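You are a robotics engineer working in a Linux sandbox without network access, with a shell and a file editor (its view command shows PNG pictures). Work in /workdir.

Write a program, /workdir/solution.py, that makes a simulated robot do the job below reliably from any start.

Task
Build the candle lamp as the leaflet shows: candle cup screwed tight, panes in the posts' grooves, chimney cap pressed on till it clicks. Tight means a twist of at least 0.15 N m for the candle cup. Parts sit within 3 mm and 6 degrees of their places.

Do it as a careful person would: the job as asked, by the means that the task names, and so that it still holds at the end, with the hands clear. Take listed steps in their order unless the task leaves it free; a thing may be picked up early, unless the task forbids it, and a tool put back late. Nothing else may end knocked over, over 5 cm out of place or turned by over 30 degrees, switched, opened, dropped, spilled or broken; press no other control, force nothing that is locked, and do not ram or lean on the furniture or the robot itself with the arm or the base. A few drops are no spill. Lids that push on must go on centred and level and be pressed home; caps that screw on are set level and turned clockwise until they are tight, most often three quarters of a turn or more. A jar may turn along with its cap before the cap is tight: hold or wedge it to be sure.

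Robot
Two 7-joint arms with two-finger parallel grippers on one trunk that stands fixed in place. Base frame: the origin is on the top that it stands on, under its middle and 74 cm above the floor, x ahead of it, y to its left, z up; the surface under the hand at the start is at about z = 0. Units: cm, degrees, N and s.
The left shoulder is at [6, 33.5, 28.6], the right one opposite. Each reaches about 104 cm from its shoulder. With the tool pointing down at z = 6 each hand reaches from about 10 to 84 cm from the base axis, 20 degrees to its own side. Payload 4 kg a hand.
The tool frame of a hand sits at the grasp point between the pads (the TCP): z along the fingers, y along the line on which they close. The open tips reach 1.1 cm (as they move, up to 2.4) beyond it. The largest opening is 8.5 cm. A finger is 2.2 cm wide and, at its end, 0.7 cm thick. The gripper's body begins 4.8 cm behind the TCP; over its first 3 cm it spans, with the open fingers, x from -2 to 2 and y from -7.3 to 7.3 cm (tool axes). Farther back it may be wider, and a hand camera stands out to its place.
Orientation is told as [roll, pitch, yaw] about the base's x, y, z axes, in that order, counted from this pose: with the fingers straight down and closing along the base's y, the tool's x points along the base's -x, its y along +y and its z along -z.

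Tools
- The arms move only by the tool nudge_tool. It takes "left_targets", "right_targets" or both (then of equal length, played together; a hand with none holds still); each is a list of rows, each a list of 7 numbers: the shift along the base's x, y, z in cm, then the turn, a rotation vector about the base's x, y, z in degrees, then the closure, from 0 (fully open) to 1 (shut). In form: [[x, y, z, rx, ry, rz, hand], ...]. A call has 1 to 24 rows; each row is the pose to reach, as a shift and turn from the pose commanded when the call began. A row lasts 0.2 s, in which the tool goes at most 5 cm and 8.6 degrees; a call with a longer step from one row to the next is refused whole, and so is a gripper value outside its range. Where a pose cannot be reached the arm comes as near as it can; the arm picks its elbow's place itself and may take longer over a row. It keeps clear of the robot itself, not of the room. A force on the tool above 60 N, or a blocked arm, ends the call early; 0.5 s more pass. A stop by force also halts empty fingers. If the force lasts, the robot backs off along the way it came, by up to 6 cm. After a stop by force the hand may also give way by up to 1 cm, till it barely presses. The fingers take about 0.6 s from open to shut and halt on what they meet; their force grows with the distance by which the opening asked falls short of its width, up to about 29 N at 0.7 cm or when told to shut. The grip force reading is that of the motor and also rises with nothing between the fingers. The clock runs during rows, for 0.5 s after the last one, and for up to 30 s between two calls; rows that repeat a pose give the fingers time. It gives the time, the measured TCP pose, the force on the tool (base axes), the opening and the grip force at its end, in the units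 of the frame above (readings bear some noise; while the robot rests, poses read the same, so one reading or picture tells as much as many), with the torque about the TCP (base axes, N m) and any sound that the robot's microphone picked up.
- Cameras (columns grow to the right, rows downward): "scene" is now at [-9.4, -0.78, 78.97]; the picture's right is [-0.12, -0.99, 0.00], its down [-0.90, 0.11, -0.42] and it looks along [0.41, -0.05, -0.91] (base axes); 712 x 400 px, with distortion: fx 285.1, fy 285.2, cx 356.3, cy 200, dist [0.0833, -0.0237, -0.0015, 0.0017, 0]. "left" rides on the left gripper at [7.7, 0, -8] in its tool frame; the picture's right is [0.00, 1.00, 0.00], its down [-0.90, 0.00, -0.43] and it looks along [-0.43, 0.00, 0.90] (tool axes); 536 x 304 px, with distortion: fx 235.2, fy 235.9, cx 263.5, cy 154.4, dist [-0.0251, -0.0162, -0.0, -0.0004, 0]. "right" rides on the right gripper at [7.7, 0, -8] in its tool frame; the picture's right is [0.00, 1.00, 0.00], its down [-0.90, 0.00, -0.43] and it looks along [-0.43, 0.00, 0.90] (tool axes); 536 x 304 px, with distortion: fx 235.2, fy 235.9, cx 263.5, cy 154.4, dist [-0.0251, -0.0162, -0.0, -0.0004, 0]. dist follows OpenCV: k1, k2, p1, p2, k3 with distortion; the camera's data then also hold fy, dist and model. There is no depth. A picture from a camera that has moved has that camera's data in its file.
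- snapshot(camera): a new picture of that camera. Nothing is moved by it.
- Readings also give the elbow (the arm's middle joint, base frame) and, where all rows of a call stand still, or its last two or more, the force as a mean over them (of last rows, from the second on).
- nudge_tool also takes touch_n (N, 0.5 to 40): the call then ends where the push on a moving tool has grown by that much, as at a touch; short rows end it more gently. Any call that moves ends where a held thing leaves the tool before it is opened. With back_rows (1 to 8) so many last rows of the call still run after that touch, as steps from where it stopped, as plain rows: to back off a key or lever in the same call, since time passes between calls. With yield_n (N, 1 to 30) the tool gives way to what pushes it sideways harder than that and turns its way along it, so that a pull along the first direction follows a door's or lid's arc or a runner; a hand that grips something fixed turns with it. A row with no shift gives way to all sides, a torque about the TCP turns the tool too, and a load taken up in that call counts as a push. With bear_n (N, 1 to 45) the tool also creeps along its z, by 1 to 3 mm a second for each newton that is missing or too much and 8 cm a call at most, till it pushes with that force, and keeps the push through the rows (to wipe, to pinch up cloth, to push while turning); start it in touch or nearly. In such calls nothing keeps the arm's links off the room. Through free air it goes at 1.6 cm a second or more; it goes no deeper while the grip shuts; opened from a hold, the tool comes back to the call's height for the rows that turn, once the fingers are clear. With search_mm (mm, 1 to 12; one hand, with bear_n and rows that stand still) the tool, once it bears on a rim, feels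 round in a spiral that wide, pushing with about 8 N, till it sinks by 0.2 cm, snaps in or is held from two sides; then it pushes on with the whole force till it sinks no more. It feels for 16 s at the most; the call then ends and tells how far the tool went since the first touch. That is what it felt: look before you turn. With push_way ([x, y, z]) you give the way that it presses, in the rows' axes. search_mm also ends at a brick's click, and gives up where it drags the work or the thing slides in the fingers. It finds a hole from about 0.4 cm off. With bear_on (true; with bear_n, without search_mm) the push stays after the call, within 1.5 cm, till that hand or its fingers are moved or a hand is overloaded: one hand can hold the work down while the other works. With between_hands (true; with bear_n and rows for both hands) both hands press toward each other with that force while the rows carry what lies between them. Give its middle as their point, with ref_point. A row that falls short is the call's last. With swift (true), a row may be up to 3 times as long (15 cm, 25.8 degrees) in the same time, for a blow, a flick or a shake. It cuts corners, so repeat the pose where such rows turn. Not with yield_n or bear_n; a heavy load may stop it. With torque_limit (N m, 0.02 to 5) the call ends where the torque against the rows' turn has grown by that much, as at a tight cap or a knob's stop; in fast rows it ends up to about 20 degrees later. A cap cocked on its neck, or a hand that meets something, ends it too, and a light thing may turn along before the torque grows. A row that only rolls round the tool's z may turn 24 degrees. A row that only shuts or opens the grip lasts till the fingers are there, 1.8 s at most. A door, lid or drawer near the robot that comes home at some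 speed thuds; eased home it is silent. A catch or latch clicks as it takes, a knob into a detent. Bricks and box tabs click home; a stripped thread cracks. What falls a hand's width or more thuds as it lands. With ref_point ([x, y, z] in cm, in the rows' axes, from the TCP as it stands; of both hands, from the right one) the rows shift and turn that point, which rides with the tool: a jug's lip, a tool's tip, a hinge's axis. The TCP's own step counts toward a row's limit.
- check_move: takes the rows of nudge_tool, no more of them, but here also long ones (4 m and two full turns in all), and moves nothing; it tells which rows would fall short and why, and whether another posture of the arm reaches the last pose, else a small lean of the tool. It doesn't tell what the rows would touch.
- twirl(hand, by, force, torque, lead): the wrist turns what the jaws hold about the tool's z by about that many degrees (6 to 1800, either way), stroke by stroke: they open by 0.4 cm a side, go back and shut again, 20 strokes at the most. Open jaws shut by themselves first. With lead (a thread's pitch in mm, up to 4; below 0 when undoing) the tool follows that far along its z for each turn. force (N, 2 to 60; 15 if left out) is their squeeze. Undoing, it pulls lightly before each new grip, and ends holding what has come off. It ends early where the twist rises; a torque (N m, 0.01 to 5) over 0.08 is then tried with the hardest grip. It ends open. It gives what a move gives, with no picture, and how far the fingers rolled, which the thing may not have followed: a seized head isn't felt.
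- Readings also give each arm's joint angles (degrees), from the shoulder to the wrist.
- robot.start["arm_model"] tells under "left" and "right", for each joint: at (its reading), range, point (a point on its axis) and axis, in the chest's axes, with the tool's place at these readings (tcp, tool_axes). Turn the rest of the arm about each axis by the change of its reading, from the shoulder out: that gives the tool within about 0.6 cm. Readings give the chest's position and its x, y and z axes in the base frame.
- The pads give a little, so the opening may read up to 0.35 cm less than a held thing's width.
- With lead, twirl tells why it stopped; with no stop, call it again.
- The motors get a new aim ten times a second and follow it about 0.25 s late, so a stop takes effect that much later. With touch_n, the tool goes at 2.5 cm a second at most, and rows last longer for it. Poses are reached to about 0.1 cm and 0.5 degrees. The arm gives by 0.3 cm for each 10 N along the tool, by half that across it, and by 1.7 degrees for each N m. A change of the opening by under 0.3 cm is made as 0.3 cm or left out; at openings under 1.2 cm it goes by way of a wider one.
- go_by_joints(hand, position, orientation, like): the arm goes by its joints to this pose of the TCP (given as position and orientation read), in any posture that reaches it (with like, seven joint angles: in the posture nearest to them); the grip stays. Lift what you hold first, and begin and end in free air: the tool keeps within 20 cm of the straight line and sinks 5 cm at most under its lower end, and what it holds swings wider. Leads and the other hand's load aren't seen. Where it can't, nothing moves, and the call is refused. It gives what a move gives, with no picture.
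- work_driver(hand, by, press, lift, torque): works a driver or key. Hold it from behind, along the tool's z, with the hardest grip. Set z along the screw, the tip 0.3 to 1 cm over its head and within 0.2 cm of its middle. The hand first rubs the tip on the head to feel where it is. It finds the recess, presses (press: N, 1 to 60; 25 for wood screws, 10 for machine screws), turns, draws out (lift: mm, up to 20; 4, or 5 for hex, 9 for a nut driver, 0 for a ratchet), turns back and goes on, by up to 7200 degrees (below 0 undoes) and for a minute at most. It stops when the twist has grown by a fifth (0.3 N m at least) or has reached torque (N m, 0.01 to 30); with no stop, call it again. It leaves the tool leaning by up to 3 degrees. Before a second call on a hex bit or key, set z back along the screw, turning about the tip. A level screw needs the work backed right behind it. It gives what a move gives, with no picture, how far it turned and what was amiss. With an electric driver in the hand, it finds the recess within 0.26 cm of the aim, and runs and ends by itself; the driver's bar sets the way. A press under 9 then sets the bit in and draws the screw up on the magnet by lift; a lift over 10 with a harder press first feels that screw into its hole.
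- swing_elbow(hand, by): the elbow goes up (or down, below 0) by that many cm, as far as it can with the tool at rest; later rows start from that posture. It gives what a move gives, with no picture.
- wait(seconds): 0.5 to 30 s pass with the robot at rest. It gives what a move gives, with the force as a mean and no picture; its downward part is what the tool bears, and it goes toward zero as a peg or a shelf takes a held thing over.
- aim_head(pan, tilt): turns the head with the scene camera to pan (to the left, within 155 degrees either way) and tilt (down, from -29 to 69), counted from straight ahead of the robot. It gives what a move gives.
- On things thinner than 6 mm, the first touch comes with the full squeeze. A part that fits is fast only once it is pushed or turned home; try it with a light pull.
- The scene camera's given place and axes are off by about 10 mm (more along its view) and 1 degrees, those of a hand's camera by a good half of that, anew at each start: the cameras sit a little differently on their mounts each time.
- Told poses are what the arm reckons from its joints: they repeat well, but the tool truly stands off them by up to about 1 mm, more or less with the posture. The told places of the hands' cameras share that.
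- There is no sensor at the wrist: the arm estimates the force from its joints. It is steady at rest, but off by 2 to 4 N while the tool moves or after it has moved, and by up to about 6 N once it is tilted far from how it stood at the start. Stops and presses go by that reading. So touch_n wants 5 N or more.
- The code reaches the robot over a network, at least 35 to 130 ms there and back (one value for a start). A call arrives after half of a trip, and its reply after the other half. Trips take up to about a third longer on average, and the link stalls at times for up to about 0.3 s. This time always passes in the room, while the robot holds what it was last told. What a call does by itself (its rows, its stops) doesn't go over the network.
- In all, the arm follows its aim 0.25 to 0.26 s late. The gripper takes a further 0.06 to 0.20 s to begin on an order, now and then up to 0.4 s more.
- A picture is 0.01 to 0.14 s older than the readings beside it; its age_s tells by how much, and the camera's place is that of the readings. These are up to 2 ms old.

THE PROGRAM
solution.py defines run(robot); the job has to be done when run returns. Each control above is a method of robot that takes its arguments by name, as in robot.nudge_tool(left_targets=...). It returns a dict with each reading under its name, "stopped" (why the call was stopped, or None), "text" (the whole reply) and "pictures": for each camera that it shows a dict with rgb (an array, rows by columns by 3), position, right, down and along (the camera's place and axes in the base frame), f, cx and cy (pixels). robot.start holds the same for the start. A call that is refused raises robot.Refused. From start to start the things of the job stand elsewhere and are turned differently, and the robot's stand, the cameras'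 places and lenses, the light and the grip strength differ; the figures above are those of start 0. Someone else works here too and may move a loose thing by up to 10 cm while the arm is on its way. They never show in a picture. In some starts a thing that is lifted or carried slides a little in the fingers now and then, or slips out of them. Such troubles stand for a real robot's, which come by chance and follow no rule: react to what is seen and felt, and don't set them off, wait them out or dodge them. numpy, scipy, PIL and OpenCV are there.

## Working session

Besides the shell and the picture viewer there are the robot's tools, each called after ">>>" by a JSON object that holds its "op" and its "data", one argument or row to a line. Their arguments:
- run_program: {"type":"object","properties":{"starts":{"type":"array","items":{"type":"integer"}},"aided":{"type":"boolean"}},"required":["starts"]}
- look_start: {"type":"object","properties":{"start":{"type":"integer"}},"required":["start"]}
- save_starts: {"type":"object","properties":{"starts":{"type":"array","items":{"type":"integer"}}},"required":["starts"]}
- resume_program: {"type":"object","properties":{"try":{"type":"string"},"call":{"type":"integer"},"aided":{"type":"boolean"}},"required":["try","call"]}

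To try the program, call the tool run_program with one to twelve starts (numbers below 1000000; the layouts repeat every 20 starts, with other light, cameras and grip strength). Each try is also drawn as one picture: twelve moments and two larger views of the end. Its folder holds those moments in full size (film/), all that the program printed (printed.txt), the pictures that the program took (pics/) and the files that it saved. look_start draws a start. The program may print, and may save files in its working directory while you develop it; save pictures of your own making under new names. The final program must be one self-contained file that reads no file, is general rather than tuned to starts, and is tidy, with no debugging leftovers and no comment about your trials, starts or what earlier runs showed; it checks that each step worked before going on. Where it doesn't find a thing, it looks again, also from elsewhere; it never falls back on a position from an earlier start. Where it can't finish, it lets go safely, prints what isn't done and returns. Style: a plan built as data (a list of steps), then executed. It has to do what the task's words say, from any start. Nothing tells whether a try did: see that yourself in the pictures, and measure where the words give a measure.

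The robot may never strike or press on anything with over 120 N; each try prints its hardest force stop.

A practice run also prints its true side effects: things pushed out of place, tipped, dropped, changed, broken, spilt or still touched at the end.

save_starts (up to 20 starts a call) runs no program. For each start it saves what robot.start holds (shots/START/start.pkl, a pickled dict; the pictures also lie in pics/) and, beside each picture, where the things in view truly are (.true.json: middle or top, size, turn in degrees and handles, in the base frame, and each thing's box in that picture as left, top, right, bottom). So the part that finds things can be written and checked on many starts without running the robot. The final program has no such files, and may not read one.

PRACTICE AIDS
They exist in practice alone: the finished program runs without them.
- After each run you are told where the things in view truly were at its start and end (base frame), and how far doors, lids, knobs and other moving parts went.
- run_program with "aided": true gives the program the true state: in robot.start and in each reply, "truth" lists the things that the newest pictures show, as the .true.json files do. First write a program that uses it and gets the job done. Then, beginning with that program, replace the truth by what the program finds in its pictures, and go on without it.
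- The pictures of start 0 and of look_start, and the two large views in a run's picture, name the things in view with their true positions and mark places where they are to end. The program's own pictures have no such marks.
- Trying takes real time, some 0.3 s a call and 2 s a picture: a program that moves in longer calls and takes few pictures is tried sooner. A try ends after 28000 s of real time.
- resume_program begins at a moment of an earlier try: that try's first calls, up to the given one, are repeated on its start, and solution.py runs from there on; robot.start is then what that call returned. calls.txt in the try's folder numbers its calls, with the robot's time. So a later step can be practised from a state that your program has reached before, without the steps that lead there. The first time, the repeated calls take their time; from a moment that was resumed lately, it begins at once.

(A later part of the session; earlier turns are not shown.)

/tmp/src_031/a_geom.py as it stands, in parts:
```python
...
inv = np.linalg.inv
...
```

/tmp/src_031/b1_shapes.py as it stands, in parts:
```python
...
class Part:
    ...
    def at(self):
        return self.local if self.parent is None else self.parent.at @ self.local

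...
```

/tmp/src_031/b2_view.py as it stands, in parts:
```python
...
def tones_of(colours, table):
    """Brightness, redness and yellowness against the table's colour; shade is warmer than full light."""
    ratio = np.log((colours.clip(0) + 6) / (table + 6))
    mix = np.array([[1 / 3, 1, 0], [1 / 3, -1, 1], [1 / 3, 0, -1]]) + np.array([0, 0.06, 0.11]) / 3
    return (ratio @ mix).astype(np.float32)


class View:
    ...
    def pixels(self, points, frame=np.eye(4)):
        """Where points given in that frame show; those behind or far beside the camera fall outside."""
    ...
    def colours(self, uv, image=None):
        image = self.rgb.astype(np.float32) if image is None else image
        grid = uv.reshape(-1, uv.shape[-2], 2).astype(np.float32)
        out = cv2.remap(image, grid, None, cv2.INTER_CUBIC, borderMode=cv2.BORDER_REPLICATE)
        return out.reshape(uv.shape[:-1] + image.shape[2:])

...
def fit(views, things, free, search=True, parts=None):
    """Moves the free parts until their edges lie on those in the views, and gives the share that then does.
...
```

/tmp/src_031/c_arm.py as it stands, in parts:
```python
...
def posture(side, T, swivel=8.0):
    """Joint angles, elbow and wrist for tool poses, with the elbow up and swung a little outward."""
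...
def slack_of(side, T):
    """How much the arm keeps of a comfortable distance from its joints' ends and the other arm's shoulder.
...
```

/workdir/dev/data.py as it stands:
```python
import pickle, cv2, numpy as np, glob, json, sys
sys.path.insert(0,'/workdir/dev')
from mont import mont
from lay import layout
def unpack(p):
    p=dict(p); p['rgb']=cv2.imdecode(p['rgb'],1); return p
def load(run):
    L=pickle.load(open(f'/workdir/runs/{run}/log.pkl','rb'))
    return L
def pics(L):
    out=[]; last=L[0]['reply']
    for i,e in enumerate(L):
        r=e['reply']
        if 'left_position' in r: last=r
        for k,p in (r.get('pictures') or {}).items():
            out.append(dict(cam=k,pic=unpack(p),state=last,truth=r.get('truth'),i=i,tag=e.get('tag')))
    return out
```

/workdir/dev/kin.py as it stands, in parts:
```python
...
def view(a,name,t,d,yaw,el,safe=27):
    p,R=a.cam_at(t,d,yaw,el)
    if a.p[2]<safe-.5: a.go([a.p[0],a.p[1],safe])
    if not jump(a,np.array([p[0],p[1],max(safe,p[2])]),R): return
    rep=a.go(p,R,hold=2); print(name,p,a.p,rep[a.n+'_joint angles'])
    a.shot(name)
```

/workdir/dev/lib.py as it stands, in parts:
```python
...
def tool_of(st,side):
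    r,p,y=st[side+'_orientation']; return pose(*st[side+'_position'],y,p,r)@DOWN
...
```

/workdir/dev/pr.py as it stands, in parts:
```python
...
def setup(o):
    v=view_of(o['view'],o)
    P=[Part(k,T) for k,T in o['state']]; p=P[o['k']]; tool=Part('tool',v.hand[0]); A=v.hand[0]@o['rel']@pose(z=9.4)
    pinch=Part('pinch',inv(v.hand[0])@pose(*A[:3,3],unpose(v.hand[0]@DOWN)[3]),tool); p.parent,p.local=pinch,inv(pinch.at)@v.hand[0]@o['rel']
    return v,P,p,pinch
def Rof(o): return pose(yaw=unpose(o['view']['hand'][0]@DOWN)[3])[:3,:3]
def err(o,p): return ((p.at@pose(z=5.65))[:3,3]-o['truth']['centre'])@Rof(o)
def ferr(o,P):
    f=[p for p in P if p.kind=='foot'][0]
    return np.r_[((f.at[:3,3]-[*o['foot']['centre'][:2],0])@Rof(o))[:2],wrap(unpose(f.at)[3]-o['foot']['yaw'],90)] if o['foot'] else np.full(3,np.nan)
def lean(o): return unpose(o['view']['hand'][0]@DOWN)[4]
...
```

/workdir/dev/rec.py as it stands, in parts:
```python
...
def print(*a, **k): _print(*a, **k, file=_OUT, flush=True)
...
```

```bash
cd /workdir && diff -r /tmp/src_031 src; ls runs | tail -3; cat build.sh
```

```text
diff -r /tmp/src_031/e_find.py src/e_find.py
160a161,165
> def solid_cells(cells):
>     """These cells of the map without specks and slivers."""
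>     return cv2.morphologyEx(cells.astype(np.uint8), cv2.MORPH_OPEN, np.ones((4, 4))) > 0
> 
> 
166,167c171,172
<     busy = cv2.morphologyEx(((table < 0.2) & ~explained).astype(np.uint8), cv2.MORPH_OPEN, np.ones((4, 4))) > 0
<     white = busy & (MAP_X > 25) & (tone_map(views, ['white'], 0.5, things)[0] > 0.3)
---
>     busy = (table < 0.2) & ~explained
>     white = solid_cells(busy) & (MAP_X > 25) & (tone_map(views, ['white'], 0.5, things)[0] > 0.3)
169,170c174,176
<     leaflets = np.maximum.accumulate((labels > 0) & (stats[labels, cv2.CC_STAT_AREA] * CELL ** 2 > 30), 0)
<     heights = np.where(leaflets, np.minimum(3.0 * CELL * np.cumsum(leaflets, 0), TALLEST), 18.0 * busy)
---
>     paper = ((labels > 0) & (stats[labels, cv2.CC_STAT_AREA] * CELL ** 2 > 30)).astype(np.uint8)
>     leaflets = np.maximum.accumulate(cv2.morphologyEx(paper, cv2.MORPH_CLOSE, np.ones((1, 17))) > 0, 0)
>     heights = np.minimum(3.0 * CELL * np.cumsum(leaflets, 0), TALLEST) + 18.0 * solid_cells(busy & ~leaflets)
031_start77
031_start78
031_start79
#!/bin/bash
# dev build (with recorder) or, with "final", the tidy one
cd /workdir/src
if [ "$1" = final ]; then cat $(ls *.py | sort) | grep -v '#DEV$' > ../solution.py
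else cat $(ls *.py | sort) ../dev/rec.py ${1:+../dev/$1} > ../solution.py; fi
python3 -m py_compile ../solution.py
```

```bash
cd /workdir/dev && cat > py4.py <<'EOF'
from pr import *
def pane_end(view,pane,pen=.3,least=.25):
    eye=(inv(pane.at)@view.at)[0,3]; shifts=np.linspace(-2,2,201)
    x,y=np.meshgrid(np.sign(eye)*3.5+shifts,[-.45,0,.45])
    yellow=tones_of(view.colours(view.pixels(np.stack([x,y,0*x],-1),pane.at)),view.mount.table)[...,2]
    ridge=yellow[1]-(yellow[0]+yellow[2])/2
    k=shifts[70:131]; ker=np.sign(k*eye)*np.exp(-(k/.35)**2)
    merit=np.convolve(ridge,ker/ker.clip(0).sum(),'valid')-pen*np.abs(shifts[30:-30])
    i=merit.argmax()
    return (shifts[30+i] if merit[i]>least and abs(eye)>4.3 else 0.0), merit[i], np.sign(eye)
R=[]
for o in O:
    if o['peek']:
        v,P,p,pinch=setup(o); fit([v],P,{pinch:[0,.05,0,0,0,.3]}); e=err(o,p); f=ferr(o,P); d,m,sg=pane_end(v,p)
        dx=(Rof(o).T@p.at[:3,0])[0]*d
        if abs(e[0]+dx)>.2 or m<.3: print(o['run'],o['call'],o['n'],'lean %.0f'%lean(o),e,o['truth']['tilt'],'d %.2f merit %.2f'%(dx,m))
        if o['n']==1 and o['truth']['tilt']<2 and abs(f[0])<.5 and not(o['run'].endswith('70') and o['call']>230): R.append([e[0]-f[0],dx])
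R=np.array(R)
for n,c in dict(none=0*R[:,1],full=R[:,1],shr=.8*R[:,1]*np.exp(-(R[:,1]/.3)**2),shr2=R[:,1]*np.exp(-(R[:,1]/.3)**2),shr3=.9*R[:,1]*np.exp(-(R[:,1]/.35)**4)).items():
    x=R[:,0]+c; print(n,x.mean().round(3),x.std().round(3),np.sort(x)[[0,1,2,3,-4,-3,-2,-1]])
EOF
python py4.py
```

```text
029_start23 252 1 lean 0 [-0.06 -0.01  0.04] 0 d 0.00 merit 0.20
029_start23 269 1 lean 0 [0.02 0.   0.06] 0 d 0.04 merit 0.29
029_start23 287 1 lean 1 [0.08 0.   0.03] 1 d -0.12 merit 0.28
029_start27 242 1 lean -16 [-0.01  0.   -0.03] 0 d 0.00 merit 0.19
029_start31 265 1 lean -0 [ 0.   -0.08 -0.01] 0 d 0.00 merit 0.25
029_start39 273 1 lean -24 [-0.   -0.04 -0.  ] 0 d 0.00 merit 0.18
030_start29 212 1 lean -0 [ 0.15  0.08 -0.  ] 0 d 0.00 merit 0.18
030_start29 231 1 lean 0 [-0.11 -0.08 -0.1 ] 0 d -0.00 merit 0.20
030_start38 317 1 lean -8 [-0.03 -0.01  0.08] 0 d -0.06 merit 0.29
030_start42 226 1 lean -32 [ 0.01 -0.02 -0.02] 0 d 0.00 merit 0.11
030_start42 245 1 lean 0 [ 0.15 -0.04 -0.  ] 0 d -0.06 merit 0.26
030_start45 280 1 lean -15 [ 0.01 -0.02 -0.01] 1 d 0.00 merit 0.13
030_start46 231 1 lean 0 [-0.05  0.02 -0.04] 0 d 0.00 merit 0.20
030_start46 251 1 lean -16 [-0.01  0.03 -0.03] 0 d 0.00 merit 0.13
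030_start46 269 1 lean 0 [0.03 0.   0.03] 0 d -0.04 merit 0.29
030_start48 231 1 lean -16 [ 0.04 -0.03 -0.06] 0 d -0.00 merit 0.21
030_start52 254 1 lean 1 [-0.05 -0.04 -0.02] 0 d -0.00 merit 0.24
030_start53 241 1 lean 0 [-0.06  0.1   2.79] 1 d -0.50 merit 0.37
030_start53 261 2 lean -0 [-0.02  0.04  2.85] 0 d -0.50 merit 0.36
030_start53 280 3 lean -0 [-0.03  0.05  2.82] 0 d -0.52 merit 0.30
030_start53 299 4 lean -0 [-0.01  0.11  2.78] 1 d -0.48 merit 0.30
030_start53 318 5 lean 0 [-0.05  0.06  2.75] 0 d -0.44 merit 0.34
030_start53 338 6 lean -0 [-0.07  0.04  2.71] 1 d -0.00 merit 0.22
030_start53 357 7 lean -0 [-0.07  0.07  2.72] 0 d -0.38 merit 0.28
030_start53 368 8 lean -0 [-0.24  0.1   2.64] 3 d -0.00 merit 0.27
030_start57 198 1 lean -0 [ 0.11 -0.09 -0.02] 0 d 0.00 merit 0.18
030_start57 215 1 lean -0 [-0.   -0.06  0.06] 0 d 0.00 merit 0.25
030_start57 233 1 lean -16 [ 0.06 -0.01  0.01] 0 d -0.00 merit 0.30
031_start60 239 1 lean -8 [ 0.04  0.05 -0.01] 0 d -0.00 merit 0.23
031_start60 260 1 lean 1 [-0.04  0.03 -0.03] 0 d 0.00 merit 0.23
031_start60 278 1 lean 0 [0.01 0.09 0.03] 0 d 0.00 merit 0.00
031_start63 263 1 lean -8 [ 0.12 -0.01 -0.05] 0 d -0.00 merit 0.15
031_start69 237 1 lean 0 [-0.04 -0.02 -0.03] 0 d 0.00 merit 0.29
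031_start70 239 1 lean 0 [ 0.1   0.15 -0.04] 0 d 0.00 merit 0.16
031_start70 274 1 lean -16 [0.25 0.13 0.02] 0 d 0.00 merit 0.38
031_start70 287 3 lean -16 [ 0.2   0.19 -0.03] 0 d 0.04 merit 0.29
031_start70 295 5 lean -16 [ 0.24  0.11 -0.03] 0 d 0.00 merit 0.30
031_start70 306 7 lean -16 [ 0.19  0.14 -0.03] 0 d 0.00 merit 0.23
031_start71 217 1 lean 0 [-0.04 -0.09  0.03] 0 d 0.10 merit 0.25
031_start71 269 1 lean 0 [ 0.14 -0.02  0.03] 0 d -0.08 merit 0.26
031_start71 281 2 lean 0 [ 0.22  0.03 -0.04] 2 d -0.44 merit 0.48
031_start71 303 4 lean 0 [ 0.45 -0.06  0.27] 8 d -1.16 merit 0.50
031_start71 314 5 lean -0 [0.81 0.02 0.04] 15 d 0.00 merit 0.06
031_start71 326 6 lean -0 [ 0.83  0.03 -0.09] 17 d 0.00 merit -0.04
031_start71 337 7 lean 0 [ 0.98 -0.02 -0.14] 21 d 0.00 merit 0.03
031_start71 349 8 lean -0 [ 1.09  0.07 -0.25] 24 d 0.00 merit 0.03
031_start71 368 1 lean 0 [-1.    0.07 -0.92] 24 d -0.00 merit 0.00
031_start71 386 2 lean 0 [-1.33  0.04 -1.28] 50 d -0.00 merit 0.15
031_start71 417 6 lean 0 [-1.18 -0.05 -1.25] 44 d 1.14 merit 0.29
031_start74 239 1 lean 1 [ 0.08 -0.05  1.99] 0 d 0.00 merit 0.24
031_start75 294 1 lean 0 [-0.   -0.06 -0.06] 0 d 0.00 merit 0.29
031_start75 328 1 lean 0 [0.06 0.05 0.03] 0 d 0.02 merit 0.29
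031_start76 234 1 lean -8 [0.09 0.01 0.23] 0 d -0.06 merit 0.28
031_start76 351 6 lean -40 [ 0.21 -0.07  0.01] 1 d 0.00 merit 0.74
031_start77 228 1 lean 0 [ 0.11  0.   -0.04] 0 d -0.08 merit 0.28
031_start77 246 1 lean -15 [-0.1   0.07  0.04] 0 d -0.00 merit 0.06
031_start78 246 1 lean 0 [ 0.01 -0.04 -0.  ] 0 d 0.02 merit 0.30
031_start78 282 1 lean -7 [ 0.04 -0.01  0.03] 1 d 0.00 merit 0.25
031_start78 300 1 lean -24 [0.12 0.01 0.01] 0 d -0.00 merit 0.17
031_start79 211 1 lean 0 [0.09 0.03 0.63] 0 d -0.08 merit 0.30
031_start79 245 1 lean 0 [ 0.06 -0.04 -0.02] 0 d 0.00 merit 0.26
031_start79 263 1 lean -16 [0.11 0.01 0.04] 0 d 0.10 merit 0.38
none 0.02 0.078 [-0.18 -0.15 -0.13 -0.11  0.17  0.17  0.24  0.24]
full 0.01 0.08 [-0.56 -0.19 -0.11 -0.1   0.12  0.14  0.15  0.16]
shr 0.016 0.06 [-0.11 -0.1  -0.1  -0.09  0.13  0.14  0.16  0.18]
shr2 0.015 0.059 [-0.11 -0.1  -0.1  -0.09  0.12  0.13  0.15  0.16]
shr3 0.015 0.059 [-0.14 -0.11 -0.1  -0.09  0.12  0.13  0.15  0.17]
```

```bash
cd /workdir/dev && sed -i 's/view.mount.table)\[...,2\]/view.mount.table)[...,1:].sum(-1)/; s/pen=.3,least=.25/pen=.3,least=.3/; s/or m<.3:/or m<.36:/' py4.py && python py4.py
```

```text
029_start23 252 1 lean 0 [-0.06 -0.01  0.04] 0 d 0.04 merit 0.35
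029_start39 273 1 lean -24 [-0.   -0.04 -0.  ] 0 d 0.00 merit 0.30
030_start29 212 1 lean -0 [ 0.15  0.08 -0.  ] 0 d -0.10 merit 0.33
030_start29 231 1 lean 0 [-0.11 -0.08 -0.1 ] 0 d 0.06 merit 0.35
030_start42 226 1 lean -32 [ 0.01 -0.02 -0.02] 0 d 0.00 merit 0.13
030_start45 280 1 lean -15 [ 0.01 -0.02 -0.01] 1 d 0.00 merit 0.27
030_start46 251 1 lean -16 [-0.01  0.03 -0.03] 0 d 0.00 merit 0.27
030_start53 241 1 lean 0 [-0.06  0.1   2.79] 1 d -0.52 merit 0.62
030_start53 261 2 lean -0 [-0.02  0.04  2.85] 0 d -0.50 merit 0.61
030_start53 280 3 lean -0 [-0.03  0.05  2.82] 0 d -0.54 merit 0.56
030_start53 299 4 lean -0 [-0.01  0.11  2.78] 1 d -0.48 merit 0.53
030_start53 318 5 lean 0 [-0.05  0.06  2.75] 0 d -0.46 merit 0.58
030_start53 338 6 lean -0 [-0.07  0.04  2.71] 1 d -0.44 merit 0.44
030_start53 357 7 lean -0 [-0.07  0.07  2.72] 0 d -0.40 merit 0.52
030_start53 368 8 lean -0 [-0.24  0.1   2.64] 3 d -0.00 merit 0.45
030_start57 198 1 lean -0 [ 0.11 -0.09 -0.02] 0 d -0.02 merit 0.30
031_start60 278 1 lean 0 [0.01 0.09 0.03] 0 d 0.00 merit 0.07
031_start63 263 1 lean -8 [ 0.12 -0.01 -0.05] 0 d -0.02 merit 0.30
031_start70 239 1 lean 0 [ 0.1   0.15 -0.04] 0 d -0.06 merit 0.36
031_start70 274 1 lean -16 [0.25 0.13 0.02] 0 d 0.00 merit 0.61
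031_start70 287 3 lean -16 [ 0.2   0.19 -0.03] 0 d 0.04 merit 0.50
031_start70 295 5 lean -16 [ 0.24  0.11 -0.03] 0 d 0.00 merit 0.51
031_start71 281 2 lean 0 [ 0.22  0.03 -0.04] 2 d -0.46 merit 0.76
031_start71 303 4 lean 0 [ 0.45 -0.06  0.27] 8 d -1.16 merit 0.80
031_start71 314 5 lean -0 [0.81 0.02 0.04] 15 d 0.00 merit 0.08
031_start71 326 6 lean -0 [ 0.83  0.03 -0.09] 17 d 0.00 merit -0.04
031_start71 337 7 lean 0 [ 0.98 -0.02 -0.14] 21 d 0.00 merit 0.02
031_start71 349 8 lean -0 [ 1.09  0.07 -0.25] 24 d 0.00 merit 0.03
031_start71 368 1 lean 0 [-1.    0.07 -0.92] 24 d -0.00 merit 0.01
031_start71 386 2 lean 0 [-1.33  0.04 -1.28] 50 d 0.74 merit 0.34
031_start74 239 1 lean 1 [ 0.08 -0.05  1.99] 0 d -0.42 merit 0.42
031_start76 351 6 lean -40 [ 0.21 -0.07  0.01] 1 d 0.00 merit 1.05
031_start77 246 1 lean -15 [-0.1   0.07  0.04] 0 d -0.00 merit 0.13
031_start78 300 1 lean -24 [0.12 0.01 0.01] 0 d -0.00 merit 0.21
none 0.02 0.078 [-0.18 -0.15 -0.13 -0.11  0.17  0.17  0.24  0.24]
full 0.006 0.085 [-0.58 -0.35 -0.19 -0.09  0.11  0.12  0.14  0.15]
shr 0.016 0.057 [-0.1  -0.09 -0.09 -0.08  0.12  0.14  0.15  0.16]
shr2 0.015 0.055 [-0.1  -0.09 -0.09 -0.08  0.12  0.13  0.13  0.15]
shr3 0.014 0.055 [-0.14 -0.09 -0.08 -0.08  0.12  0.12  0.13  0.15]
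```

```bash
cd /workdir/dev && cat > q20.py <<'EOF'
from lib import *
L=load('031_start76')
for i in (268,269,270):
    e=L[i]; r=e['reply']; T=tool_of(r,'right'); print(i,np.array(r['right_joint angles']),posture('right',T)[0],slack_of('right',T))
T0=tool_of(L[268]['reply'],'right')
for row in L[269]['args']['right_targets']:
    T=np.eye(4); T[:3,:3]=Rotation.from_rotvec(row[3:6],degrees=True).as_matrix()@T0[:3,:3]; T[:3,3]=T0[:3,3]+row[:3]
    print(T[:3,3],posture('right',T)[0].round(0),slack_of('right',T).round(2))
EOF
python q20.py
```

```text
268 [147.  -34.6 146.1 120.5 -37.9  36.2 -55.6] [-15.36  31.03 -15.19 119.52 -51.81  42.32 -46.47] 1.0
269 [175.5 -59.4  93.2  78.6  26.8 117.4 -56.6] [ 25.94  34.18 -13.01  76.31  -1.57 108.71 -12.88] 0.5290225004014673
270 [175.3 -54.3  97.8  77.   23.1 117.5 -51.7] [ 25.47  32.81 -13.28  74.75  -2.03 111.38 -12.75] 0.26179554266772415
[ 44.15 -16.47  17.73] [-17.  26. -17. 117. -47.  47. -54.] 1.0
[ 44.15 -16.47  21.48] [-19.  22. -20. 115. -43.  51. -61.] 1.0
[ 44.15 -16.47  25.23] [-22.  18. -23. 112. -40.  56. -67.] 1.0
[ 44.15 -16.47  28.98] [-25.  15. -26. 108. -38.  62. -72.] 1.0
[ 44.15 -16.47  28.98] [-25.  15. -26. 108. -38.  62. -72.] 1.0
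[ 43.18 -16.34  28.98] [-22.  17. -23. 105. -36.  67. -68.] 1.0
[ 42.22 -16.21  28.98] [-19.  19. -21. 101. -34.  72. -63.] 1.0
[ 41.27 -16.06  28.98] [-15.  21. -19.  98. -32.  77. -59.] 1.0
[ 40.33 -15.91  28.98] [-12.  23. -18.  95. -29.  81. -55.] 1.0
[ 39.42 -15.74  28.98] [ -9.  25. -17.  93. -27.  85. -52.] 1.0
[ 38.53 -15.55  28.98] [ -6.  27. -16.  90. -24.  89. -48.] 1.0
[ 37.67 -15.34  28.98] [ -2.  28. -15.  87. -22.  93. -44.] 1.0
[ 36.84 -15.1   28.98] [  1.  29. -15.  85. -20.  96. -40.] 1.0
[ 36.05 -14.83  28.98] [  5.  30. -14.  83. -17.  99. -36.] 1.0
[ 35.3  -14.54  28.98] [  8.  31. -14.  81. -15. 101. -32.] 1.0
[ 34.6  -14.2   28.98] [ 12.  32. -14.  80. -12. 103. -28.] 1.0
[ 33.94 -13.83  28.98] [ 16.  33. -13.  78.  -9. 105. -24.] 0.86
[ 33.33 -13.42  28.98] [ 20.  34. -13.  77.  -6. 107. -20.] 0.7
[ 32.78 -12.98  28.98] [ 24.  34. -13.  76.  -4. 108. -16.] 0.57
[ 32.27 -12.49  28.98] [ 27.  35. -13.  76.  -1. 109. -11.] 0.47
[ 31.82 -11.96  28.98] [ 31.  35. -13.  75.   2. 110.  -7.] 0.4
[ 31.42 -11.39  28.98] [ 35.  35. -13.  75.   5. 110.  -3.] 0.37
[ 31.08 -10.78  28.98] [ 39.  35. -13.  75.   8. 110.   2.] 0.36
[ 30.79 -10.13  28.98] [ 42.  35. -13.  76.  11. 110.   6.] 0.39
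```

```bash
cd /workdir && wc -l src/* && cat build.sh && cat src/h_skills.py
```

```text
   72 src/a_geom.py
  122 src/b1_shapes.py
  188 src/b2_view.py
  167 src/c_arm.py
  153 src/d_space.py
  177 src/e_find.py
  113 src/f_bench.py
  119 src/g_choose.py
  420 src/h_skills.py
 1531 total
#!/bin/bash
# dev build (with recorder) or, with "final", the tidy one
cd /workdir/src
if [ "$1" = final ]; then cat $(ls *.py | sort) | grep -v '#DEV$' > ../solution.py
else cat $(ls *.py | sort) ../dev/rec.py ${1:+../dev/$1} > ../solution.py; fi
python3 -m py_compile ../solution.py


# ---------------------------------------------------------------- taking and placing

def root_of(part):
    return root_of(part.parent) if isinstance(part.parent, Part) else part


def still_there(bench, view, part, least=0.36):
    """Refines the pose of a part that stands on the table. False if the view should show it there and does not."""
    old = part.local
    if sum(len(view.visible_edges(thing, bench.things)) for thing in bench.things if thing.rides_on(part)) < 8:
        return True
    turns = [0, -11, 11, -22, 22, -33, 33, 45] if part is bench.foot and least > 0.3 else [0]
    share = fit_from(pose(yaw=turns), view, bench.things, part, on_table(part.kind, 0.35), enough=0.58)
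    print('   sight', part.kind, round(share,2), unpose(inv(old)@part.local)[[0,1,3]]) #DEV
    there = share > (0.2 if part is bench.just_found else least)
    part.local, bench.just_found = part.local if there else old, None
    return there


def approach(bench, arm, part, tool):
    """Brings the hand up to this pose in the part's frame, looking on the way whether the part is still there."""
    bench.go(arm, part.at @ tool @ BACK)
    view = arm.look()
    if not still_there(bench, view, root_of(part)):
        bench.find_again(root_of(part))
        raise Trouble('the %s has moved' % part.kind)
    if part.kind == 'post' and turn_post([view], bench.things, part):
        raise Trouble('the grooves face another way')
    arm.move(part.at @ tool, step=1.0, settle=1, touch_n=12)
    if norm((arm.at - part.at @ tool)[:3, 3]) > 0.4:
        arm.failures.append(part.at @ tool)
        arm.move(part.at @ tool @ BACK)
        raise Trouble('the hand does not get to the %s' % part.kind)


def close_on(arm, kind):
    """Shuts the fingers; if they do not meet such a part, opens them again and draws back."""
    how, opening = HANDLING[kind], arm.opening
    arm.grip(0.0)
    print('   grip', arm.width) #DEV
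    if abs(arm.width - how.width) > min(0.4, how.width / 2):
        arm.grip(opening)
        arm.move(arm.aim @ BACK)
        raise Trouble('the fingers miss the %s' % kind)


def take(bench, part, choice):
    """Grips the part, measures how it sits in the fingers and lifts it free."""
    arm, how = choice.arm, HANDLING[part.kind]
    arm.opening = how.width + how.room
    approach(bench, arm, part, choice.grasp)
    close_on(arm, part.kind)
    x, _, z, _, pitch, _ = unpose(inv(arm.at) @ part.at @ choice.grasp)
    gripped = arm.at @ pose(x, 0, z, pitch=pitch)
    pinch = Part('pinch', inv(arm.at) @ pose(*gripped[:3, 3], unpose(arm.at @ DOWN)[3]), arm)
    part.parent, part.local = pinch, inv(pinch.at) @ gripped @ inv(choice.grasp)
    arm.held, arm.pinch = part, pinch.local
    if part.kind not in ('candle', 'post', 'pane'):     # those are seen end on
        old = pinch.local #DEV
        share = fit([arm.look()], bench.things, {pinch: [0.08, 0.02, 0, 0, 0, 0]})
        print('   held', round(share,2), unpose(inv(old)@pinch.local)[[0,1]]) #DEV
    if arm.rise(3.0, step=1.0):
        arm.failures.append(arm.aim)
        raise Trouble('the %s does not come up' % part.kind)


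def check_grip(bench, arm, view):
    """Follows the held part where the view shows that it has turned, slid or tipped in the fingers."""
    part, pinch = arm.held, arm.held.parent
    if arm.width < 0.5 * HANDLING[part.kind].width:
        raise Slipped('the %s slipped out' % part.kind)
    old = part.at; share = loose = 0 #DEV
    if part.kind == 'post':
        pinch.local = arm.pinch
        share = ( #DEV
        fit_from(pose(z=[0, -0.7, 0.7, -1.4, 1.4, -2.1, -2.8]), view, bench.things, pinch, [0, 0.03, 0.25, 0, 0.4, 0],
                 lead=0.08, parts=[Part('post ends', np.eye(4), part)])
        ) #DEV
    elif part.kind == 'pane':
        share = ( #DEV
        fit([view], bench.things, {pinch: [0, 0.05, 0, 0, 0, 0.3]})
        ) #DEV
    else:
        if part.kind == 'roof':
            fit([view], bench.things, {part: [0, 0, 0, 2.5, 0, 0]})
        firm = pinch.local
        share = fit([view], bench.things, {pinch: [0.02, 0.03, 0.03, 0.2, 0.1, 0.2]}, search=False)
        pinch.local = firm
        loose = fit_from(pose(z=[-0.4, -1.3, -2.2]), view, bench.things, pinch, [0.1, 0.03, 0.45, 1, 2, 1], lead=0.05)
        if loose < max(0.55, share + 0.12):
            pinch.local = firm
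    print('   in hand', part.kind, round(share,2), round(loose,2), (part.at-old)[:3,3], tilt_of(inv(old)@part.at).round(1)) #DEV


def posts_upright(bench, view):
    """False if the view shows a post on the foot leaning, as it does when a pane has missed its groove."""
    for post in bench.all_of('post'):
        ends = Part('post ends', post.at)
        if post.parent is bench.foot and len(view.visible_edges(ends, bench.things)) > 60:
            fit_from(pose(pitch=[0, -3, -6, -3, 0, 0], roll=[0, 0, 0, 3, 3, 6]), view, bench.things, ends,
                     [0.03, 0.03, 0, 0.5, 0.7, 0.7], lead=0.08)
            if tilt_of(ends.at) > 2.8:
                print('   leaning post', unpose(inv(post.at) @ ends.at)) #DEV
                return False
    return True


def lower(arm, tool, low, step=0.13, touches=(6, 7, 9)):
    """Goes down the upright through the tool pose to this height over it. False if it meets something first.

    A touch may be a mere error of the force reading, so each is tried with one more small step.
    """
    for touch in touches:
        ended = arm.move(shifted(tool, dz=low), step=step, touch_n=touch)
        if ended != 'touch' or len(touches) == 1:
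            return ended is None
        height = arm.at[2, 3] - tool[2, 3]
        arm.play([shifted(tool, dz=height - 0.15)])
        if arm.at[2, 3] - tool[2, 3] > height - 0.09:
            break
    return False


def poke(arm, tool, how, start):
    """Lowers the held part from this height toward the tool pose that seats it. Gives the height where it stops."""
    climb = between(arm.aim, shifted(arm.aim, dz=max(0.0, tool[2, 3] + start - arm.aim[2, 3])), 1.5)
    arm.play(climb + climb[-1:] + between(climb[-1], shifted(tool, dz=start), 2.5))
    if how.entry < 5 or lower(arm, tool, how.entry - 1.7, touches=[6]) and lower(arm, tool, 1.8, 0.45):
        lower(arm, tool, -0.7)
    print('   poke', (arm.at-tool)[:3,3], arm.force) #DEV
    return arm.at[2, 3] - tool[2, 3]


def likeliest_spot(misses, axes):
    """Where the seat most likely is, given the x, y and height at which pokes were blocked.

    axes turns a spot into multiples of the expected scatter. A seat may have a lead-in, on which a poke that
    nearly meets it ends a little lower.
    """
    spots = np.stack(np.meshgrid(*[np.linspace(-0.5, 0.5, 51)] * 2), -1).reshape(-1, 2)
    chance = (1 + norm(spots @ axes) ** 2) ** -2
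    if misses:
        misses = np.array(misses)
        gaps = norm(spots[:, None] - misses[:, :2])
        rims = misses[:, 2] + np.array([0, 0.11])[:, None, None] * np.clip((0.18 - gaps) / 0.09, 0, 1)
        uneven = rims - np.median(rims, -1, keepdims=True)
        chance *= (1 - 0.8 * np.exp(-(gaps / 0.07) ** 4)).prod(-1)
        chance *= (0.1 + np.exp(-(uneven / 0.04) ** 2)).prod(-1).sum(0)
    return spots[cv2.GaussianBlur(chance.reshape(51, 51), (0, 0), 2.5).argmax()]


def feel_in(arm, tool, how, misses):
    """Pokes at, and then around, the tool pose that should seat the held part; yields whether it is down.

    The part may have slid down in the fingers, so a poke is in if it ends clearly deeper than the seat's rim
    should be, or than another poke has ended.
    """
    bottom, axes = (inv(arm.at) @ arm.held.at)[:, 3], arm.held.parent.at[:2, :2] / how.scatter
    rim, start, aims, lags = how.entry, how.entry + how.peek[1], {}, [np.zeros(2)]
    while True:
        if aims and min(aims) < rim - how.catch:
            aim, start = aims.pop(min(aims)), rim + 0.5
        else:
            aim = likeliest_spot(misses, axes) - np.mean(lags, 0)
        height = poke(arm, shifted(tool, *aim), how, start)
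        got = ((arm.at - tool) @ bottom)[:2]
        print('     aim', aim, 'got', got) #DEV
        misses.append([*got, height])
        down = -0.55 < height < rim - how.catch
        if down and height > rim - how.entry + 0.15 and arm.held.kind != 'pane':
            arm.rise(-0.5 - height, step=0.2, touch_n=11)
            print('   push', (arm.at-tool)[:3,3], arm.force) #DEV
        yield down
        lags.append(got - aim)
        aims[height], rim = aim, max(rim, height)
        start = rim + min(how.entry, 1.2) + 0.2


def looks_down(bench, arm, base, seat):
    """Whether the picture agrees that the held part is in this seat on a base that has stayed in its place."""
    part, view, before = arm.held, arm.look(), base.local
    if not still_there(bench, view, base, 0.28) or norm((base.at - before)[:2, 3]) > 0.5:
        return False
    base.local = before
    if part.kind == 'post':
        check_grip(bench, arm, view)
        print('   above seat', (part.at - base.at @ seat)[:3, 3]) #DEV
        return (part.at - base.at @ seat)[2, 3] < 0.55
    return part.kind != 'pane' or base is not bench.foot or posts_upright(bench, view)


def put(bench, arm, base, seat, how):
    """Carries the held part over this seat on the base and feels it in, looking again after every few pokes."""
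    part, root, aimed, pokes, misses = arm.held, root_of(base), None, None, []

    def tool():
        return base.at @ seat @ inv(inv(arm.at) @ part.at)

    for look in range(7):
        bench.go(arm, peek_pose(how, base.at @ seat, tool()))
        view = arm.look()
        if not still_there(bench, view, root):
            bench.find_again(root)
            misses.clear()
            continue
        check_grip(bench, arm, view)
        if look == 4 or aimed is not None and norm((tool() - aimed)[:2, 3]) > 0.25:
            aimed, misses = None, []
        if aimed is None or abs((tool() - aimed)[2, 3]) > 0.25:
            aimed = tool()
            pokes = feel_in(arm, aimed, how, misses)
        if any(islice(pokes, 4)) and (base is not root or looks_down(bench, arm, base, seat)):
            return
        arm.rise(tool()[2, 3] + how.entry + 2.5 - arm.aim[2, 3], step=1.5)
    arm.failures.append(tool())
    raise Trouble('the %s does not go in' % part.kind)


def let_go(arm, parent, local):
    """Opens the fingers on a part that now has this place, and draws back."""
    part, arm.held = arm.held, None
    part.parent, part.local = parent, local
    arm.grip(HANDLING[part.kind].width + 1.2)
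    arm.move(arm.aim @ BACK, step=2.5)


def put_back(bench, arm, parent, local):
    """Returns the held part to where it came from; failing that, sets it down below the hand."""
    how = HANDLING[arm.held.kind]
    with suppress(Trouble):
        if parent is None:
            bench.go(arm, shifted(local @ inv(inv(arm.at) @ arm.held.at), dz=3))
        else:
            put(bench, arm, parent, local, replace(how, entry=1.4, catch=0.5) if parent.kind in RACKED else how)
    with suppress(Slipped):
        if arm.width > how.width / 2:
            arm.rise(-arm.held.at[2, 3] - 0.3, step=0.3, touch_n=5)
    let_go(arm, parent, local)


def shows_seated(bench, arm, part):
    """Whether the hand's camera shows the part in its seat."""
    view, seat = arm.look(), part.local
    fit([view], bench.things, {bench.foot: on_table('foot', 0.2)})
    square = part.kind in ('frame', 'roof')
    share = fit([view], bench.things, {part: [0.15, 0.15, 0.4, 1.5, 3, 3] if square else [0.15] * 3 + [0, 1.5, 1.5]})
    off = inv(seat) @ part.local
    print('   placed', round(share,2), unpose(off)) #DEV
    off[2, 3] = max(off[2, 3], 0.0)         # nothing can lie under its seat
    seated = share > 0.3 and norm(off[:3, 3]) < (0.35 if square else 0.6) and tilt_of(off) < (3 if square else 8)
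    part.local = seat @ pose(*off[:2, 3], 0, unpose(off)[3]) if square and seated else seat
    return seated and (part.kind != 'pane' or posts_upright(bench, view))


# ---------------------------------------------------------------- the steps

FREE_THREAD = 1030.0        # the cup runs freely for nearly three turns


def allot(bench, steps):
    """The part and the choice of grasp for the first of these steps, such that the like steps after it stay easy."""
    parts = bench.all_of(steps[0].kind)
    loose = [part for part in parts if part is bench.doubted] or [part for part in parts if not part.rides_on(bench.foot)]
    like = [step for step in steps if step.kind == steps[0].kind and step.action is place][:len(loose)]
    base = bench.all_of(steps[0].base)[0]
    under = [thing for thing in bench.things if thing.rides_on(bench.foot) and thing.kind in ('foot', 'dish', base.kind)]
    spaces = [(bench.space([part] + under * (part is bench.doubted)), bench.space([part] + under)) for part in loose]
    choices = [[choose(bench, part, base.at @ step.seat, *both) for part, both in zip(loose, spaces)] for step in like]
    column = linear_sum_assignment([[choice.cost for choice in row] for row in choices])[1][0]
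    return loose[column], choices[0][column]


def place(bench, steps):
    """Takes a part and puts it in its seat. One that feels in but does not look it is lifted and seated once more."""
    part, choice = allot(bench, steps)
    arm, base, seat = choice.arm, bench.all_of(steps[0].base)[0], steps[0].seat @ choice.turn
    print(steps[0].words, arm.side, round(choice.cost,1), unpose(part.at@choice.grasp@DOWN), bench.robot.last['t']) #DEV
    home = part.parent, part.local
    for hand in bench.arms:
        hand.sounds = []
    try:
        take(bench, part, choice)
        put(bench, arm, base, seat, HANDLING[part.kind])
    except Slipped:
        let_go(arm, *home)
        arm.look() #DEV
        raise
    except Trouble as trouble:
        if arm.held:
            print('   putting back:', trouble) #DEV
            put_back(bench, arm, *home)
        raise
    let_go(arm, base, seat)
    bench.doubted = None if shows_seated(bench, arm, part) or part is bench.doubted else part
    if bench.doubted:
        raise Trouble('the %s does not look seated' % part.kind)


def wind(bench, arm, stroke):
    """One quick stroke down the free part of the thread, bearing on the cup so that the foot stays put."""
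    stroke = stroke[:2 + int((FREE_THREAD - bench.wound) / STROKE_STEP)]
    arm.play(shifted(stroke[1:], dz=-0.3), torque_limit=0.5)
    bench.wound += STROKE_STEP * max(1, row_reached(arm, stroke))
    return False


def tighten(bench, arm, stroke):
    """One slow stroke, bearing down harder and harder. True if it ends with the cup tight.

    The cup is tight when the wrist feels a twist well over what is asked, or when it holds against all that the
    grip can give: its facets then force the fingers apart.
    """
    narrowest, twist = arm.width, arm.twist
    for row, tool in enumerate(stroke[1:10]):
        arm.play([shifted(tool, dz=-0.3 - 0.06 * row)])
        narrowest = min(narrowest, arm.width)
        if arm.width - narrowest > 0.055 or arm.twist - twist > 0.4:
            return True
    return False


def row_reached(arm, stroke):
    return norm((stroke - arm.aim)[:, :3, :3].reshape(-1, 9)).argmin()


def screw_tight(bench, steps):
    """Turns the cup clockwise in strokes until three in a row find it tight."""
    cup = bench.all_of('cup')[0]
    arm, stroke = choose_stroke(bench, cup)
    print('screw', arm.side, len(stroke), unpose(cup.at@stroke[0]@DOWN), bench.robot.last['t']) #DEV
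    arm.opening = 3.8
    approach(bench, arm, cup, stroke[0])
    stroke, tight = cup.at @ stroke, []
    while sum(tight[-3:]) < 3 and len(tight) < FREE_THREAD / STROKE_STEP / len(stroke) + 16:
        if tight:
            arm.play(stroke[row_reached(arm, stroke)::-1])
            arm.raise_elbow()
        close_on(arm, 'cup')
        tight.append((wind if bench.wound < FREE_THREAD else tighten)(bench, arm, stroke))
        print('   stroke', bench.wound, tight[-1], arm.force, arm.width, (arm.at-stroke[0])[2,3].round(2)) #DEV
        arm.grip(3.8)
    arm.move(arm.aim @ BACK, step=2.5)
    cup.local = pose(z=2.2)
    if not still_there(bench, arm.look(), bench.foot):
        bench.find_again(bench.foot)
    if sum(tight[-3:]) < 3:
        raise Trouble('the cup does not get tight')


def press_home(bench, steps):
    """Presses on the cap with the shut finger tips, harder and harder, until it is heard to click."""
    cap = bench.all_of('cap')[0]
    if bench.clicked():
        return
    arm, tool = choose_press(bench, cap)
    print('press cap', arm.side, unpose(cap.at@tool@DOWN), bench.robot.last['t']) #DEV
    arm.opening = 0.0
    approach(bench, arm, cap, shifted(tool, dz=1.2))
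    for push, step in ((10, 0.2), (18, 0.2), (26, 0.2), (34, 0.2), (40, 0.2), (40, 0.4)):
        if not bench.clicked():
            arm.move(shifted(cap.at @ tool, dz=-3.5), step=step, touch_n=push)
            print('   cap', push, (arm.at-cap.at@tool)[:3,3], arm.force) #DEV
    arm.rise(7, step=2.5)
    if not bench.clicked():
        raise Trouble('the cap does not click')


# ---------------------------------------------------------------- the plan

@dataclass
class Step:
    words: str
    action: object
    kind: str                   # of the part
    base: str = None            # the kind of part that it goes on
    seat: np.ndarray = None     # its place on that


PLAN = [
    Step('drip dish over the stud', place, 'dish', 'foot', pose(z=2.0)),
    Step('candle cup on the stud', place, 'cup', 'foot', pose(z=2.5)),
    Step('candle cup screwed tight', screw_tight, 'cup'),
    Step('candle in the cup', place, 'candle', 'cup', pose(z=1.6)),
    *[Step('post %d in the foot' % (n + 1), place, 'post', 'foot', pose(*CORNERS[n], 0.9, 90 * n)) for n in range(4)],
    *[Step('pane %d in the grooves' % (n + 1), place, 'pane', 'foot', pose(yaw=90 * n) @ pose(0, -4.1, 2.0))
      for n in range(4)],
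    Step('top frame on the posts', place, 'frame', 'foot', pose(z=13.5)),
    Step('roof on the frame', place, 'roof', 'frame', pose(z=0.4)),
    Step('chimney cap on the roof', place, 'cap', 'roof', pose(z=5.6)),
    Step('chimney cap pressed till it clicks', press_home, 'cap'),
]


def carry_out(bench, steps):
    """Does the first of these steps, starting it over if it goes wrong."""
    bench.robot.tag = steps[0].words #DEV
    for tries_left in range(6, -1, -1):
        try:
            return steps[0].action(bench, steps)
        except Trouble as trouble:
            print('   retry:', trouble) #DEV
            if not tries_left:
                raise


def run(robot):
    robot = Recorder(robot) #DEV
    bench, done = Bench(robot), 0
    try:
        bench.survey()
        for done in range(len(PLAN)):
            carry_out(bench, PLAN[done:])
        print('The lamp is built.')
    except (Trouble, robot.Refused) as trouble:
        print('Stopped: %s. Not done: %s.' % (trouble, '; '.join(step.words for step in PLAN[done:])))
    finally: robot.save() #DEV
    for arm in bench.arms:
        arm.rise(max(0.0, 36 - arm.aim[2, 3]))
```

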